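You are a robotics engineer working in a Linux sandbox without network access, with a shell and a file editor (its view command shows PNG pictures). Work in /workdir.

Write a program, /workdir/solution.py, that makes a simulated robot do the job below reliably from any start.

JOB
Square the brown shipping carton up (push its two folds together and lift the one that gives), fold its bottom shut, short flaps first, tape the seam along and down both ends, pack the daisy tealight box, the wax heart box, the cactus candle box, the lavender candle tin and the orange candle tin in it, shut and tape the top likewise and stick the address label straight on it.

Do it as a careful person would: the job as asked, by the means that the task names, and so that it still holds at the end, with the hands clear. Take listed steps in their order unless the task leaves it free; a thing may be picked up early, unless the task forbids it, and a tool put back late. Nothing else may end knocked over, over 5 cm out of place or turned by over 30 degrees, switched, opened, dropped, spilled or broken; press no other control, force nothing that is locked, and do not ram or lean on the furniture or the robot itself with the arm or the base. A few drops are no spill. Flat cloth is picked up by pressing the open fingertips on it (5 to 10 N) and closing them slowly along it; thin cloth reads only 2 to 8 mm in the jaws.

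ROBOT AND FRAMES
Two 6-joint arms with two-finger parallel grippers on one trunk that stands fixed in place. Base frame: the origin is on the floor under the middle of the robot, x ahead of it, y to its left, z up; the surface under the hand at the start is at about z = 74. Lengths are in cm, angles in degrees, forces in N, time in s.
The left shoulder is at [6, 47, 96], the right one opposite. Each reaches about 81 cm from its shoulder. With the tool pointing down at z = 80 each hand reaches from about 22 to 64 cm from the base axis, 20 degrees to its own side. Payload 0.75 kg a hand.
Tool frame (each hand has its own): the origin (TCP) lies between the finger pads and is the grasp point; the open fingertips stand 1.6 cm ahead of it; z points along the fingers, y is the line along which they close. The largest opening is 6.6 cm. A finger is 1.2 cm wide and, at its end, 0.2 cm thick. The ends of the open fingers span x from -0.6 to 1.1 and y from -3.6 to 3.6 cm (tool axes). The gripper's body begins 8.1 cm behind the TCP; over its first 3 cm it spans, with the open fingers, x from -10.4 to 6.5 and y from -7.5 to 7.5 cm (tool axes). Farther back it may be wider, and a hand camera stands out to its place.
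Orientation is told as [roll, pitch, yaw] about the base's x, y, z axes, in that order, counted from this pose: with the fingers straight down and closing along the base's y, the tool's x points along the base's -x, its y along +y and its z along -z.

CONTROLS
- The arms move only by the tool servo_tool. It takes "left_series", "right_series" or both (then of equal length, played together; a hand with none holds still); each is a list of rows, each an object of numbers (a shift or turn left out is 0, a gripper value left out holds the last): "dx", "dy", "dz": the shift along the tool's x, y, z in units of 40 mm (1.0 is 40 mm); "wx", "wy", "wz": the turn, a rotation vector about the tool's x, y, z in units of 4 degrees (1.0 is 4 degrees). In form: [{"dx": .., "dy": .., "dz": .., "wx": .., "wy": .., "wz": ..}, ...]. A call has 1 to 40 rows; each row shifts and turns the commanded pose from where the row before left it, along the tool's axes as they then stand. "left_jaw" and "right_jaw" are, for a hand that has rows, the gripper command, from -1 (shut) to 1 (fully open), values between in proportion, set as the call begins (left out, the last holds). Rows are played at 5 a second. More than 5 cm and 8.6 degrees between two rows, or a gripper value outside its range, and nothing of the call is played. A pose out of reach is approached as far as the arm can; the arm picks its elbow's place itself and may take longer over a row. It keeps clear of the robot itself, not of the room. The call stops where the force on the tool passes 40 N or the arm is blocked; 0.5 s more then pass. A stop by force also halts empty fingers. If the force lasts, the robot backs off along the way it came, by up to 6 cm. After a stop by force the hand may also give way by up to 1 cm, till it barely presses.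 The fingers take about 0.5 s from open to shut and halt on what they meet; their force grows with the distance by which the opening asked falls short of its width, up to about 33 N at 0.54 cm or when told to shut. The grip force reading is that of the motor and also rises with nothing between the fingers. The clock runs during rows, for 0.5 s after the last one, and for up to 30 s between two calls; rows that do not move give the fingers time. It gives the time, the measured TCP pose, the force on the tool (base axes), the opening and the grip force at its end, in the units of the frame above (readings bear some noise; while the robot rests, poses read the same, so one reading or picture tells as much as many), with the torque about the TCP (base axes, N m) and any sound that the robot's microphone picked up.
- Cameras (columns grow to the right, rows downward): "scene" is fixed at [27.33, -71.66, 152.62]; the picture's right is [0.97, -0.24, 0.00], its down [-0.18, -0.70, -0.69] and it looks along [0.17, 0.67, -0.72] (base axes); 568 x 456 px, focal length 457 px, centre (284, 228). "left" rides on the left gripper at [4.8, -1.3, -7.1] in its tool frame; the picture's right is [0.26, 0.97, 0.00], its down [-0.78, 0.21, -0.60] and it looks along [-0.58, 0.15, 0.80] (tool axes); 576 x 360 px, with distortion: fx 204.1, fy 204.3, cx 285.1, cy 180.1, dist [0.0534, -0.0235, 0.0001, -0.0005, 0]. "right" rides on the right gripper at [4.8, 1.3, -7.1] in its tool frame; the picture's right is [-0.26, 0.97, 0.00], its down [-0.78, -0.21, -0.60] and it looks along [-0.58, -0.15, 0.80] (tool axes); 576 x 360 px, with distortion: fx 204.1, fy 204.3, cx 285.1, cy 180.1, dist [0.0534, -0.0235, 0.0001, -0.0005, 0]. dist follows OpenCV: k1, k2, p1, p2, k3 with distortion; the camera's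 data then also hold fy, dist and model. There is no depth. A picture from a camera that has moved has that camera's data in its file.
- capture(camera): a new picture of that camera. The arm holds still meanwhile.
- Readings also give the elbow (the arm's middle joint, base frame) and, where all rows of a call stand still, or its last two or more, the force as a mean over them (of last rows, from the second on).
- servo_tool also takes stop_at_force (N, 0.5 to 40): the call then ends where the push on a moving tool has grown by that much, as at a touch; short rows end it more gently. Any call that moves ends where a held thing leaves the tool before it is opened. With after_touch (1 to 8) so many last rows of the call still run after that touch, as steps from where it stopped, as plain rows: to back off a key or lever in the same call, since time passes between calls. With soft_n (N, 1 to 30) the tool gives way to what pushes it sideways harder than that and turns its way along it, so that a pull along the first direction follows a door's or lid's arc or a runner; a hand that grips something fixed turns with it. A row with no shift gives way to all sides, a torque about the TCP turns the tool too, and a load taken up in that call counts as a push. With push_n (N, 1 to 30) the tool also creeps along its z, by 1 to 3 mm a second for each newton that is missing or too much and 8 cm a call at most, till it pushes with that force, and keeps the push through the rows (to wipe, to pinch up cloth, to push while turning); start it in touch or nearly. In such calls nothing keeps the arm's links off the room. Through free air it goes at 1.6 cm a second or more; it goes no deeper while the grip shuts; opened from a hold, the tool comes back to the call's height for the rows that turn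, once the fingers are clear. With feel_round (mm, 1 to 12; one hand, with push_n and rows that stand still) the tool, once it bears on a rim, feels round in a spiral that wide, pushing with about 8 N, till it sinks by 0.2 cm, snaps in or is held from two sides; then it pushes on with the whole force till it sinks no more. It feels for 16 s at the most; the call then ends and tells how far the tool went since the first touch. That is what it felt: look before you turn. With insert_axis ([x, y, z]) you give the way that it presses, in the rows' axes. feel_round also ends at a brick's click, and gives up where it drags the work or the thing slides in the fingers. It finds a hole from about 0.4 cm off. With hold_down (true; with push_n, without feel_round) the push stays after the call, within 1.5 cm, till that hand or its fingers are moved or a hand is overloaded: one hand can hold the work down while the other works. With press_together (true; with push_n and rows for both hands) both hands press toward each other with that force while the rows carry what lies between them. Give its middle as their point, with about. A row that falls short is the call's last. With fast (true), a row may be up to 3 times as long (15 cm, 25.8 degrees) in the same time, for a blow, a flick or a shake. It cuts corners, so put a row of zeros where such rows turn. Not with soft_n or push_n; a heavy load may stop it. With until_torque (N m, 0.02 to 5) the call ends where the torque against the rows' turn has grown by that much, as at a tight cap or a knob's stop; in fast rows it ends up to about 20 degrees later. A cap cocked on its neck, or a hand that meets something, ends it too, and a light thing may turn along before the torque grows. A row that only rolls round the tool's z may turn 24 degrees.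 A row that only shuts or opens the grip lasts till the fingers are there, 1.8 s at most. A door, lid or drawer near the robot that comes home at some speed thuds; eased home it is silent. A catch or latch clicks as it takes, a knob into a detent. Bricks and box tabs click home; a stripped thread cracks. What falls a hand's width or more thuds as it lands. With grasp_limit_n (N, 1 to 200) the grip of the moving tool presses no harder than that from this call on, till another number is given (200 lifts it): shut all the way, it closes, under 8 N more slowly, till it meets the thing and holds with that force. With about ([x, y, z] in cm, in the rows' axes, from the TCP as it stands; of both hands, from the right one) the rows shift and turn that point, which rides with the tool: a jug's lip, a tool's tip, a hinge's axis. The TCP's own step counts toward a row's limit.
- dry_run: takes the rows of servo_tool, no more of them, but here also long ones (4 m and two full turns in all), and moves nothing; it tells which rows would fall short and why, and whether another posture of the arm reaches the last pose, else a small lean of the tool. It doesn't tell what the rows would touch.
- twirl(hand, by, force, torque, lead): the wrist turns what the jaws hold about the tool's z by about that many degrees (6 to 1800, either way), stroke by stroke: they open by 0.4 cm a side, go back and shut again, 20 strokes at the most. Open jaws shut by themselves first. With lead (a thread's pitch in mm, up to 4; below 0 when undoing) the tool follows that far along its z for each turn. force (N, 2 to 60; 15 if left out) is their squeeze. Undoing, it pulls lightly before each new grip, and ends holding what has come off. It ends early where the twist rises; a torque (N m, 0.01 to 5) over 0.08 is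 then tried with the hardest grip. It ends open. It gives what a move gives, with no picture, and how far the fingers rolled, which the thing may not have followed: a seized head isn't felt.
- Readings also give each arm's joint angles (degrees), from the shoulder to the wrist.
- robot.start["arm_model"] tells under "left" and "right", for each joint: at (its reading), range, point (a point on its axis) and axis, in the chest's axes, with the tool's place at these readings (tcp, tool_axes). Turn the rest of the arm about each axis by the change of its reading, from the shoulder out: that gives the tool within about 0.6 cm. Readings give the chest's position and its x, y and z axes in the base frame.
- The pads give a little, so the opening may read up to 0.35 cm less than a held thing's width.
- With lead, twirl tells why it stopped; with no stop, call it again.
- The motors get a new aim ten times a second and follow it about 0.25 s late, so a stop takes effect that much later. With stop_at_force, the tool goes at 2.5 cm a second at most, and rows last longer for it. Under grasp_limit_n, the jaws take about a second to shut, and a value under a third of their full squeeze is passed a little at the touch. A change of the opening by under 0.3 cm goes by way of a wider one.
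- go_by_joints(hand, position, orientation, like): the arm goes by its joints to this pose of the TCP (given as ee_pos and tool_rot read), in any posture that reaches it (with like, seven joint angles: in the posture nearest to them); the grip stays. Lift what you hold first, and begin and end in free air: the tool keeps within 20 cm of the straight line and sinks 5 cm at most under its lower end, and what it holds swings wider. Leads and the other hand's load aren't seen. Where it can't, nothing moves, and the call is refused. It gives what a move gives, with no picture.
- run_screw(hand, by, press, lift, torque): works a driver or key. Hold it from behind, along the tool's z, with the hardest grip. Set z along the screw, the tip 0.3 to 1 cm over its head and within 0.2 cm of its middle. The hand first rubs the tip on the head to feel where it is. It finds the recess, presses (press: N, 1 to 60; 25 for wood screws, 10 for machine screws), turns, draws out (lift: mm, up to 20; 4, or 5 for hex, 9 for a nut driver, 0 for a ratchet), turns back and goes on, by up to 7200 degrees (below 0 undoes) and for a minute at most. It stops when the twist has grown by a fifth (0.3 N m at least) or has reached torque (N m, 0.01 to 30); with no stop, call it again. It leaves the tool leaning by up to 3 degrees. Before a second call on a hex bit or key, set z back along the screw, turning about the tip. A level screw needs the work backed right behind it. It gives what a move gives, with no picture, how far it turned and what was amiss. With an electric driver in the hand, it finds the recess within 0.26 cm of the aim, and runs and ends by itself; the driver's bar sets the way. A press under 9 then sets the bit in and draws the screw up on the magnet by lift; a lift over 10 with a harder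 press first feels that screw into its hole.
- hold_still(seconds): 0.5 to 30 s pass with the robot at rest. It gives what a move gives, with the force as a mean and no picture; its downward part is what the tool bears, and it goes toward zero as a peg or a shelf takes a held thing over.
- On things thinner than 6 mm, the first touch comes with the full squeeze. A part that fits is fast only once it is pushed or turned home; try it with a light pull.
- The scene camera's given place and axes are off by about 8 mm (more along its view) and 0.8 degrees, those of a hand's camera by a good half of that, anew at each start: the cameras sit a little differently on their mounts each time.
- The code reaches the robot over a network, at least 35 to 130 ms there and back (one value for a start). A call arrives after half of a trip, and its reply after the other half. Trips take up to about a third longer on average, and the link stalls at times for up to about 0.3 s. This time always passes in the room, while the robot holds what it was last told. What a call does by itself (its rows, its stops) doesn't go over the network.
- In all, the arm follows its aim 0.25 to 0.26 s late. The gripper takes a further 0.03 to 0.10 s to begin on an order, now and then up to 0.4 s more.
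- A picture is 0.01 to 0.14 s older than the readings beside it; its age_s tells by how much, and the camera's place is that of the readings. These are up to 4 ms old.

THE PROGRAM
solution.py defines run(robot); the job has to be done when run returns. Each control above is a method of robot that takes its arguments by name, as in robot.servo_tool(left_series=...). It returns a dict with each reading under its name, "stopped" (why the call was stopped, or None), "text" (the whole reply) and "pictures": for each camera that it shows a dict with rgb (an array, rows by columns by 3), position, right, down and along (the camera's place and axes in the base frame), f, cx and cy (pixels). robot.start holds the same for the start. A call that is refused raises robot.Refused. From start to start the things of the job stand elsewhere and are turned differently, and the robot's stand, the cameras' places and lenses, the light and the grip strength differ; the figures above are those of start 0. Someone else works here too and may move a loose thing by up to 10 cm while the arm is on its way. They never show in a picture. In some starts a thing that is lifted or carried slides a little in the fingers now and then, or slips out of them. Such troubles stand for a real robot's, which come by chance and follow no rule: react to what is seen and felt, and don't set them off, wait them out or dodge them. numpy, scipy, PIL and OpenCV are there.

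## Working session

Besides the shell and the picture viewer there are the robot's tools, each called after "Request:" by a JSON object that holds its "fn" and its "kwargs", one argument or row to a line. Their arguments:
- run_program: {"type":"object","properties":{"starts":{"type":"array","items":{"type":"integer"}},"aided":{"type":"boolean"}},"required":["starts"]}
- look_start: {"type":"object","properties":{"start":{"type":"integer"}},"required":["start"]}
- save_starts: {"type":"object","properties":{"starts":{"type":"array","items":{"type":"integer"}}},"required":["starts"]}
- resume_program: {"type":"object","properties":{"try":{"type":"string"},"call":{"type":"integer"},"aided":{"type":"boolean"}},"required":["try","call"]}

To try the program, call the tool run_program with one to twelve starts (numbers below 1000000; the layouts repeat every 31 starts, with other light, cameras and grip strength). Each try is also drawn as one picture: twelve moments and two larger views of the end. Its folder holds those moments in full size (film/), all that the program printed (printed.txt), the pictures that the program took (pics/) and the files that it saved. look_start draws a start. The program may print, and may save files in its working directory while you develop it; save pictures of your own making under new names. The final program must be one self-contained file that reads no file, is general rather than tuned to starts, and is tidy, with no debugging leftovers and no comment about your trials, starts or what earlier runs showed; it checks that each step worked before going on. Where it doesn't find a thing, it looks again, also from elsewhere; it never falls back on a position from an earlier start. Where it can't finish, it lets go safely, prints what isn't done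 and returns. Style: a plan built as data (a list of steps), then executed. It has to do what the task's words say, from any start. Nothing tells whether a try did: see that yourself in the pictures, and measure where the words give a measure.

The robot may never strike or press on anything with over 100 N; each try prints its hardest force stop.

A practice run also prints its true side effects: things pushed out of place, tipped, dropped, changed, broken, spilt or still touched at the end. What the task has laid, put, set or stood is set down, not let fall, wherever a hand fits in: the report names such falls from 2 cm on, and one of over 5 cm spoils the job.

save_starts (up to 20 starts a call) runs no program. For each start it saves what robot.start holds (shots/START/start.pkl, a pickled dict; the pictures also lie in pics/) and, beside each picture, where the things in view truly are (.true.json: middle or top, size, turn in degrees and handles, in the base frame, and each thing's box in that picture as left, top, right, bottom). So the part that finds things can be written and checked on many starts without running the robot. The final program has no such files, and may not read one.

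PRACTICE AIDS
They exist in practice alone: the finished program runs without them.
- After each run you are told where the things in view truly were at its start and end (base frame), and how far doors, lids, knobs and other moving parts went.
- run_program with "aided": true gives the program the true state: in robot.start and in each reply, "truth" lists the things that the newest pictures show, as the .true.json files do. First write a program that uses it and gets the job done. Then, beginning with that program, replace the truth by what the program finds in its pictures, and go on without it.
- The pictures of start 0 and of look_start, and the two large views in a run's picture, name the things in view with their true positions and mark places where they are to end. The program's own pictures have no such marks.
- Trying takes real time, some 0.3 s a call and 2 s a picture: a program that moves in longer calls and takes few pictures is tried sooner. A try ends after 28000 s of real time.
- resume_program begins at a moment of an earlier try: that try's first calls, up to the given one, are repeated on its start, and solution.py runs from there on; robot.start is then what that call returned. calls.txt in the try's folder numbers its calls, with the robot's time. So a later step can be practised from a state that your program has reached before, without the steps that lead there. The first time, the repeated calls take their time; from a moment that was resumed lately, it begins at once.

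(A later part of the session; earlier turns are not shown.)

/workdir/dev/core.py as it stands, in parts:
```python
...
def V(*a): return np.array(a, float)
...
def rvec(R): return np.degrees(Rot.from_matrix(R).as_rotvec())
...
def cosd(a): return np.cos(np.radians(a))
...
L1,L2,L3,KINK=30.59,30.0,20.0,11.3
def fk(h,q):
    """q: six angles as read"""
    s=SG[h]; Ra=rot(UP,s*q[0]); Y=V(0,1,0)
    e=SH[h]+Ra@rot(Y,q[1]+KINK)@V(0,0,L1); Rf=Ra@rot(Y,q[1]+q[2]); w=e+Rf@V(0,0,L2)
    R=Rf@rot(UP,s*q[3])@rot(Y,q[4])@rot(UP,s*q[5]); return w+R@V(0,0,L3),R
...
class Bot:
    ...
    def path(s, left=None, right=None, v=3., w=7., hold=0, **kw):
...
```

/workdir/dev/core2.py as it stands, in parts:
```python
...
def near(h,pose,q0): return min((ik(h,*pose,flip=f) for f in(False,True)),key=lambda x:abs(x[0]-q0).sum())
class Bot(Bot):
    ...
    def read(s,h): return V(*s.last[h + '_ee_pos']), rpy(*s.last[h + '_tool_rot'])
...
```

View /workdir/tmp/a.png

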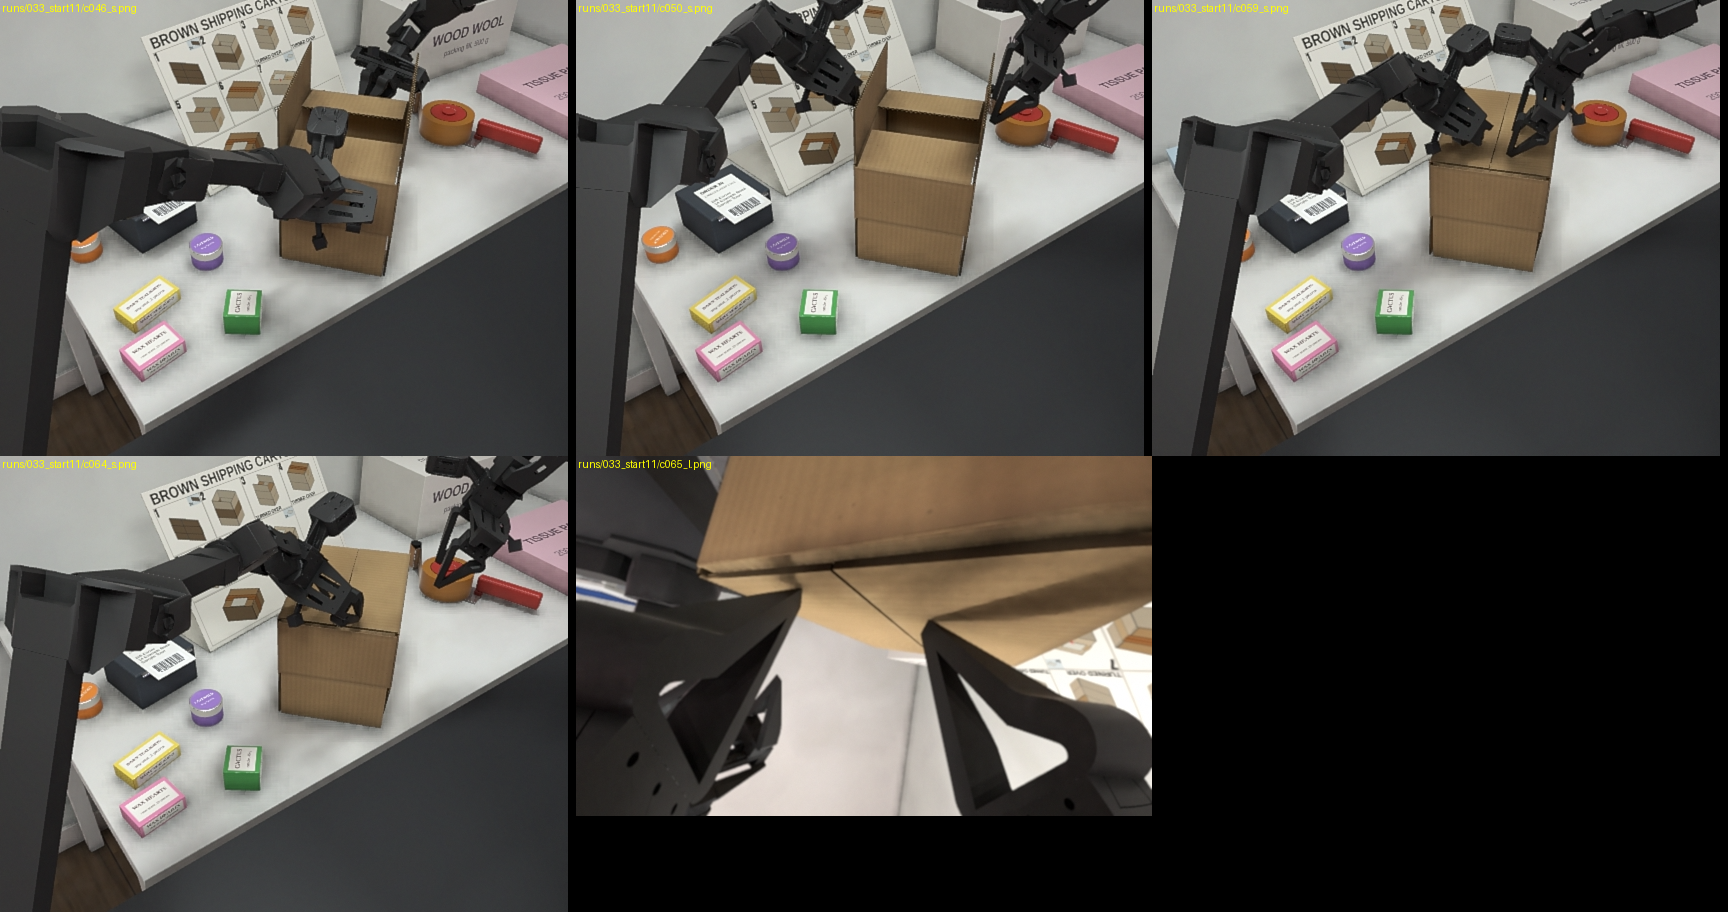

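```bash
cd /workdir; cat > tmp/k.py <<'E'
import sys,pickle,glob,numpy as np
exec(open('dev/core.py').read()); exec(open('dev/core2.py').read())
def jac(h,q):
    p,R=fk(h,q); J=[]
    for i in range(6):
        d=np.zeros(6); d[i]=.01; p2,R2=fk(h,q+d); J.append(np.r_[(p2-p)/100/np.radians(.01),rvec(R2@R.T)/.01])
    return np.array(J).T
for run in ['033_start11','031_start11','032_start11','032_start25']:
    H=pickle.load(open(f'runs/{run}/cmds.pkl','rb'))
    for h in (HANDS if '032' not in run else ['right']):
        E=[];T=[];S=[];Q=[]
        for n in sorted(H)[1:]:
            cmd,_,aim,qd,fs,last=H[n]
            q=np.delete(V(*last[h+'_joint angles']),2); qa=near(h,aim[h],q)[0]
            if abs(q[4])<20: continue
            E.append(qa-q); T.append(-jac(h,q).T@np.r_[last[h+'_force'],last[h+'_moment']]); S.append(fs[h]); Q.append(q)
        E,T,S=map(np.array,(E,T,S)); o=[]
        for i in range(6):
            a=np.polyfit(T[:,i],E[:,i],1); o.append(f'k={1/a[0]:.2f} b={a[1]:.2f} s={np.std(E[:,i]-np.polyval(a,T[:,i])):.2f} T={T[:,i].std():.2f}')
        print(run,h,' | '.join(o))
        if run=='032_start25':
            for t,s in list(zip(T,S))[:14]: print(t,s)
E
python3 tmp/k.py
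```

```text
033_start11 left k=3.51 b=0.11 s=0.36 T=2.23 | k=3.76 b=-1.21 s=1.07 T=3.21 | k=5.28 b=0.23 s=0.35 T=3.68 | k=2.40 b=0.19 s=0.43 T=0.67 | k=-56.91 b=-0.22 s=0.43 T=2.22 | k=1.40 b=0.02 s=0.46 T=0.05
033_start11 right k=3.36 b=0.18 s=0.33 T=1.92 | k=2.88 b=-0.60 s=0.69 T=2.24 | k=7.33 b=-0.00 s=0.36 T=2.74 | k=3.61 b=-0.36 s=0.34 T=0.62 | k=6.95 b=-0.17 s=0.32 T=1.61 | k=0.26 b=0.54 s=0.53 T=0.08
031_start11 left k=2.88 b=0.02 s=0.28 T=1.94 | k=3.95 b=-0.84 s=0.75 T=4.36 | k=6.39 b=0.05 s=0.35 T=3.99 | k=1.67 b=0.00 s=0.38 T=0.71 | k=23.73 b=0.06 s=0.34 T=1.76 | k=0.25 b=-0.10 s=0.44 T=0.05
031_start11 right k=4.15 b=0.19 s=0.37 T=2.18 | k=2.70 b=-1.01 s=0.67 T=2.73 | k=6.41 b=0.29 s=0.39 T=2.53 | k=3.49 b=-0.16 s=0.68 T=0.75 | k=-82.85 b=-0.06 s=0.59 T=1.94 | k=0.38 b=0.23 s=0.73 T=0.24
032_start11 right k=6.92 b=-0.23 s=0.18 T=0.33 | k=2.24 b=-1.03 s=0.53 T=2.67 | k=5.80 b=0.32 s=0.30 T=1.71 | k=1.36 b=-0.34 s=1.02 T=0.22 | k=6.98 b=-0.34 s=0.34 T=0.61 | k=0.36 b=0.11 s=1.08 T=0.05
032_start25 right k=10.38 b=0.01 s=0.12 T=0.37 | k=2.61 b=-1.05 s=0.57 T=2.97 | k=5.14 b=0.21 s=0.26 T=2.47 | k=1.26 b=-1.05 s=0.46 T=0.09 | k=107.43 b=-0.26 s=0.31 T=0.99 | k=0.18 b=0.89 s=0.45 T=0.06
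[-0.14  0.3   3.43 -0.    1.91 -0.04] [-1. -1.  1. -1. -1. -1.]
[-0.14  0.3   3.43 -0.    1.91 -0.04] [-1. -1.  1. -1. -1. -1.]
[-0.03 -0.88 -3.67 -0.02 -2.33  0.07] [ 1.  1. -1. -1. -1.  1.]
[-0.19  1.9   1.45  0.06  0.1   0.04] [ 1.  1.  1. -1. -1.  1.]
[ 0.4   3.13  0.7   0.12 -0.3  -0.11] [ 1.  1.  1. -1. -1.  1.]
[ 0.3   3.16  0.7   0.11 -0.35 -0.1 ] [ 1.  1.  1. -1. -1.  1.]
[-0.12 -4.48 -2.45 -0.05  0.09  0.  ] [ 1. -1. -1. -1.  1.  1.]
[-0.23 -4.32 -2.79 -0.02  0.02  0.04] [ 1. -1. -1. -1.  1.  1.]
[ 0.6   2.66  1.1   0.08 -0.46  0.01] [ 1.  1.  1. -1. -1.  1.]
[ 0.2   1.32  0.45 -0.01 -0.36 -0.05] [ 1.  1.  1. -1. -1.  1.]
[ 0.15 -2.49 -1.99 -0.02 -0.13  0.  ] [ 1. -1. -1. -1.  1.  1.]
[-0.2  -0.65  2.89  0.09  1.58  0.06] [ 1. -1.  1. -1. -1.  1.]
[-0.29 -5.59 -3.78 -0.09 -0.96  0.03] [ 1. -1. -1.  1.  1. -1.]
[ 0.15 -4.45 -2.67  0.08 -0.32  0.07] [ 1. -1. -1.  1.  1. -1.]
```

```bash
cd /workdir; cat > tmp/k2.py <<'E'
exec(open('tmp/k.py').read().split('for run in')[0])
for run,ns,hs in [('033_start11',[40,41,43,45,49,51,52,53,54,55,56,61,62],['left']),('031_start11',[69,71,72,74,75,77,78,79,80,81,83,84,85,88,93,96,99],['right'])]:
    H=pickle.load(open(f'runs/{run}/cmds.pkl','rb'))
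    for h in hs:
        for n in ns:
            cmd,_,aim,qd,fs,last=H[n]
            q=np.delete(V(*last[h+'_joint angles']),2); qa=near(h,aim[h],q)[0]
            print(n,q.round().astype(int),'e',(qa-q).round(2),'T',(-jac(h,q).T@np.r_[last[h+'_force'],last[h+'_moment']]).round(1),last[h+'_force'],last[h+'_moment'])
E
python3 tmp/k2.py
```

```text
40 [ 42  29  93  48  38 -78] e [-0.11 -0.2   0.1   0.39 -0.23 -0.16] T [-0.6  0.8 -0.3 -0.  -0.6  0. ] [-2.4, 1.6, 2.1] [0.04, 0.09, -0.11]
41 [ 44  32  88  44  39 -72] e [ 1.05 -0.09 -0.76  0.59 -0.27  0.17] T [ 2.  -1.2 -5.8  1.3 -2.4 -0.1] [-10.4, 18.6, 0.8] [-0.03, -0.1, 0.25]
43 [ 64  30  89 -20  27  28] e [-0.01 -0.28 -1.   -0.56 -0.11  0.71] T [ 0.1 -1.2 -6.4 -0.5 -3.2 -0. ] [-10.3, 19.6, 0.4] [-0.25, 0.03, -0.08]
45 [ 65  26  98 -29  22  37] e [ 0.24 -2.4   0.4  -0.18 -0.43  0.63] T [ 0.1 -1.2  2.4  0.1  1.2 -0.1] [5.7, -10.8, -3.6] [0.24, 0.08, 0.16]
49 [ 43  42  49  36  62 -56] e [ 0.27 -2.95  0.56 -0.27 -0.58  0.53] T [ 2.5  0.1  3.8 -0.2  3.8  0. ] [16.7, -14.6, 1.8] [0.1, 0.18, -0.18]
51 [ 44  41  49  34  60 -54] e [ 0.99 -3.18  1.04  0.59 -0.68  0.04] T [ 5.2 -0.3  3.6  0.5  4.  -0. ] [19.7, -12.2, 1.3] [0.17, 0.2, -0.13]
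52 [ 45  41  50  33  59 -54] e [ 1.46 -3.01  0.93  0.79 -0.65  0.19] T [ 5.9  0.5  3.8  0.6  3.9 -0. ] [19.2, -10.0, 2.3] [0.11, 0.19, -0.15]
53 [ 45  41  51  33  58 -53] e [ 1.98 -2.88  0.97  1.08 -0.57  0.08] T [ 6.9  0.1  3.3  1.   3.6 -0.1] [19.2, -7.8, 1.6] [0.16, 0.19, -0.1]
54 [ 45  40  52  32  57 -53] e [ 2.96 -2.31  0.72  1.56 -0.41  0.31] T [ 9.9 -0.   2.5  1.8  3.1 -0.1] [19.8, -0.9, 1.1] [0.2, 0.16, -0.05]
55 [ 46  40  53  32  56 -52] e [ 3.25 -1.65  0.87  1.65 -0.47  0.15] T [ 8.7 -0.8  0.4  1.9  1.4 -0. ] [13.0, 5.1, -0.6] [0.23, 0.1, -0.04]
56 [ 49  40  57  34  50 -54] e [1.39 0.57 0.42 0.36 0.27 0.26] T [3.6 5.5 3.8 0.1 1.3 0.1] [5.8, 1.7, 8.8] [0.24, 0.03, -0.14]
61 [ 53  34  72  37  41 -58] e [ 1.   -1.87  0.82  0.24  0.06  0.76] T [3.6 1.6 4.1 0.  2.7 0.1] [11.8, -8.7, 2.5] [0.1, -0.03, -0.08]
62 [ 54  35  72  40  40 -60] e [ 0.3   0.81  1.61 -0.43 -0.38 -0.33] T [ 0.7  8.4  6.5 -1.2  1.7 -0. ] [3.7, -3.8, 13.5] [0.08, 0.16, -0.14]
69 [-12 -24 152 -76 -30 -78] e [ 0.76 -1.97  0.31  1.51  1.09 -0.5 ] T [ 1.6 -1.7  0.5  0.  -1.3  0.3] [7.8, -4.8, -5.2] [-0.16, -0.09, 0.23]
71 [-32  18 154 -66 -75 -98] e [-0.14 -0.4   0.31  0.55 -0.36  0.13] T [-0.7  0.5 -0.9  0.6  0.1  0.2] [-3.0, 2.6, 2.6] [-0.44, 0.19, -0.12]
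72 [-28  18 155 -61 -75 -99] e [ 0.22 -1.93  1.01  0.26 -0.31 -0.16] T [ 1.4 -3.4 -0.  -0.6 -2.7  0.3] [3.1, -4.4, -14.1] [-0.18, -0.22, 0.09]
74 [ -26   17  156  -57  -75 -100] e [ 0.81 -1.86  1.17 -0.21 -0.52  0.01] T [ 3.6 -3.6  0.6 -1.6 -3.2  0.4] [2.8, -11.1, -15.1] [-0.23, -0.27, 0.13]
75 [ -24   17  156  -55  -75 -100] e [ 0.7  -1.95  1.12 -0.56 -0.04  0.68] T [ 3.4 -2.   1.2 -1.8 -2.4  0.4] [3.6, -10.0, -8.4] [-0.54, 0.22, 0.01]
77 [ -21   16  157  -52  -75 -101] e [ 0.87 -1.97  1.03 -0.48 -0.07  0.75] T [ 3.4 -2.6  0.8 -1.8 -2.6  0.4] [3.8, -9.9, -10.2] [-0.52, 0.16, 0.02]
78 [-21  14 158 -52 -73 -99] e [ 0.47 -2.48  0.87 -1.25  0.28  1.79] T [ 2.8 -4.1 -0.4 -1.3 -3.5  0.5] [3.5, -7.5, -16.5] [-0.49, -0.3, -0.17]
79 [-20  10 158 -53 -71 -97] e [ 0.37 -2.38  0.9  -0.83  0.07  2.34] T [ 3.1 -3.9  0.2 -1.3 -3.5  0.7] [5.4, -8.1, -16.2] [-0.68, -0.35, -0.16]
80 [-21   7 158 -55 -68 -94] e [ 0.67 -2.14  0.92 -0.13 -0.13  2.11] T [ 2.4 -3.8 -0.2 -0.8 -3.3  0.7] [5.3, -6.3, -15.4] [-0.62, -0.31, -0.06]
81 [-21   4 158 -56 -67 -92] e [ 0.67 -2.35  0.56 -0.16  0.07  2.29] T [ 2.3 -3.9 -0.9 -0.5 -3.4  0.7] [4.1, -6.3, -15.8] [-0.63, -0.37, -0.07]
83 [-21   3 154 -59 -65 -88] e [ 0.61 -2.25 -0.02  0.03  0.32  1.69] T [ 1.4 -3.9 -2.8  0.6 -2.9  0.6] [-1.3, -4.2, -14.2] [-0.48, -0.32, 0.05]
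84 [-16 -16 151 -69 -46 -73] e [ 0.5  -2.26 -0.27  0.71  0.7   0.82] T [ 0.5 -3.8 -3.8  1.1 -1.8  0.2] [0.5, -1.8, -12.6] [-0.1, -0.25, 0.12]
85 [ -8 -26 145 -84 -30 -58] e [ 0.79 -2.09 -0.65 -0.12  1.28  1.28] T [ 0.8 -3.6 -3.3  0.8 -1.1  0.2] [3.3, -2.3, -10.0] [-0.08, -0.07, 0.2]
88 [  15  -28  139 -107   -6  -30] e [ 1.07 -0.12 -0.71 -8.    1.42  8.65] T [ 0.1 -0.6 -3.4  0.2  0.5  0.1] [-7.5, -3.3, -3.9] [0.01, 0.06, 0.22]
93 [ -3 -14 153 -51 -42 -81] e [ 0.18 -0.32  1.01  0.27  0.01 -2.26] T [ 0.3  1.5  1.8 -0.7  0.7 -0.4] [0.8, -0.1, 5.4] [0.24, 0.33, -0.2]
96 [ -1 -11 154 -43 -44 -87] e [ 1.57 -0.44  0.68 -1.09  1.12 -1.48] T [ 4.2  1.9  2.4 -1.8  0.3 -0.4] [1.3, -12.4, 5.2] [0.68, -0.15, 0.3]
99 [  3 -23 148 -57 -30 -71] e [ 0.48 -2.29 -0.63  0.52  1.2   1.22] T [ 0.1 -3.9 -3.9  0.9 -1.5  0.3] [2.3, 0.1, -11.2] [-0.17, -0.22, 0.1]
```

```bash
cd /workdir; cat > tmp/k3.py <<'E'
exec(open('tmp/k.py').read().split('for run in')[0])
from scipy.optimize import least_squares
def grav(h,q,gun):
    def U(q):
        p,R=fk(h,q); w=p-R[:,2]*20; ez=L1*cosd(q[1]+KINK); f=cosd(q[1]+q[2])
        return .0981*(.79*.68*ez+.73*(ez+18.7*f)+.7*(w[2]+10.8*R[2,2]-1*R[2,0])+gun*.28*(p+R@V(-6,0,4))[2])
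    return np.array([(U(q+d*.01)-U(q))/np.radians(.01) for d in np.eye(6)])
for runs in (['012_start11','018_start11','033_start11','032_start11','029_start11'],['012_start25','032_start25']):
  for hs in(['left'],['right']):
    E=[];G=[];S=[];seen=set()
    for run in runs:
      H=pickle.load(open(f'runs/{run}/cmds.pkl','rb'))
      for h in hs:
        for n in sorted(H)[1:]:
            cmd,_,aim,qd,fs,last=H[n]
            q=np.delete(V(*last[h+'_joint angles']),2); qa=near(h,aim[h],q)[0]
            if abs(q[4])<15 or tuple(qd[h].round(1)) in seen: continue
            seen.add(tuple(qd[h].round(1))); E.append(qa-q); G.append(grav(h,q,2<last[h+'_grip_width']<2.4)); S.append(fs[h])
    E,G,S=map(np.array,(E,G,S)); print(runs[0],hs,len(E))
    for i in range(6):
        A=np.c_[np.ones(len(E)),G[:,i],S[:,i],S[:,i]*abs(G[:,i])]
        o=least_squares(lambda x:np.r_[A@x-E[:,i],x*.05],np.zeros(4),loss='cauchy',f_scale=.2)
        print('  ',i+1,o.x.round(3).tolist(),'mad',np.median(abs(o.fun)).round(2),'g',G[:,i].mean().round(1),G[:,i].std().round(1))
E
python3 tmp/k3.py
```

```text
012_start11 ['left'] 79
   1 [0.124, 0.0, 0.213, 0.0] mad 0.23 g -0.0 0.0
   2 [-1.341, -0.016, -0.249, 0.218] mad 0.29 g -7.7 0.6
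   3 [-0.212, -0.098, 0.593, 0.021] mad 0.21 g -3.4 0.4
   4 [-0.429, 2.43, 0.329, -0.988] mad 0.29 g 0.2 0.1
   5 [-0.118, 0.3, 0.473, -0.663] mad 0.2 g -0.2 0.2
   6 [0.067, -4.728, 0.377, 4.883] mad 0.31 g 0.0 0.0
012_start11 ['right'] 118
   1 [0.401, 0.0, 0.502, 0.0] mad 0.29 g -0.0 0.0
   2 [0.114, 0.201, 1.643, -0.05] mad 0.32 g -5.3 1.3
   3 [0.514, 0.148, 0.268, 0.064] mad 0.15 g -3.1 0.8
   4 [-0.539, 1.107, 0.071, 0.519] mad 0.33 g 0.2 0.2
   5 [-0.211, -0.502, 0.183, 0.269] mad 0.28 g -0.1 0.3
   6 [0.624, 0.222, 0.205, 10.241] mad 0.34 g 0.0 0.0
012_start25 ['left'] 3
   1 [0.11, 0.0, -0.08, 0.0] mad 0.0 g 0.0 0.0
   2 [0.213, 0.262, -0.218, 0.22] mad 0.01 g -5.9 1.7
   3 [-1.466, -0.383, 1.466, -0.383] mad 0.06 g -3.6 0.1
   4 [0.233, -0.1, -0.443, -0.1] mad 0.01 g -0.0 0.1
   5 [-0.179, -0.181, 0.183, 0.3] mad 0.01 g -0.2 0.1
   6 [0.072, 0.301, -0.072, -0.252] mad 0.01 g 0.0 0.0
012_start25 ['right'] 16
   1 [-0.01, 0.0, 0.044, 0.0] mad 0.06 g -0.0 0.0
   2 [0.049, 0.215, 0.651, 0.11] mad 0.06 g -6.4 0.8
   3 [-0.062, -0.084, -0.478, 0.335] mad 0.07 g -3.3 0.6
   4 [-1.696, -14.376, -0.339, 3.408] mad 0.19 g -0.0 0.0
   5 [0.024, 0.566, 0.622, -0.772] mad 0.06 g -0.4 0.2
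   6 [0.983, -0.909, -0.142, -0.784] mad 0.35 g 0.0 0.0
```

```bash
cd /workdir
python3 - <<'E'
import sys,pickle,numpy as np,cv2
sys.path.insert(0,'dev'); from camu import *
ims=[]
for s in (11,23,9,13):
    p=pickle.load(open(f'shots/{s}/start.pkl','rb'))['pictures']['scene']; ims.append(cv2.resize(p['rgb'][...,::-1],None,fx=1.5,fy=1.5,interpolation=cv2.INTER_CUBIC)); print(p['rgb'].shape,p['f'])
cv2.imwrite('tmp/a.png',np.vstack([np.hstack(ims[:2]),np.hstack(ims[2:])]))
E
```

```text
(456, 568, 3) 589.2
(456, 568, 3) 550.9
(456, 568, 3) 528.2
(456, 568, 3) 626.4
```

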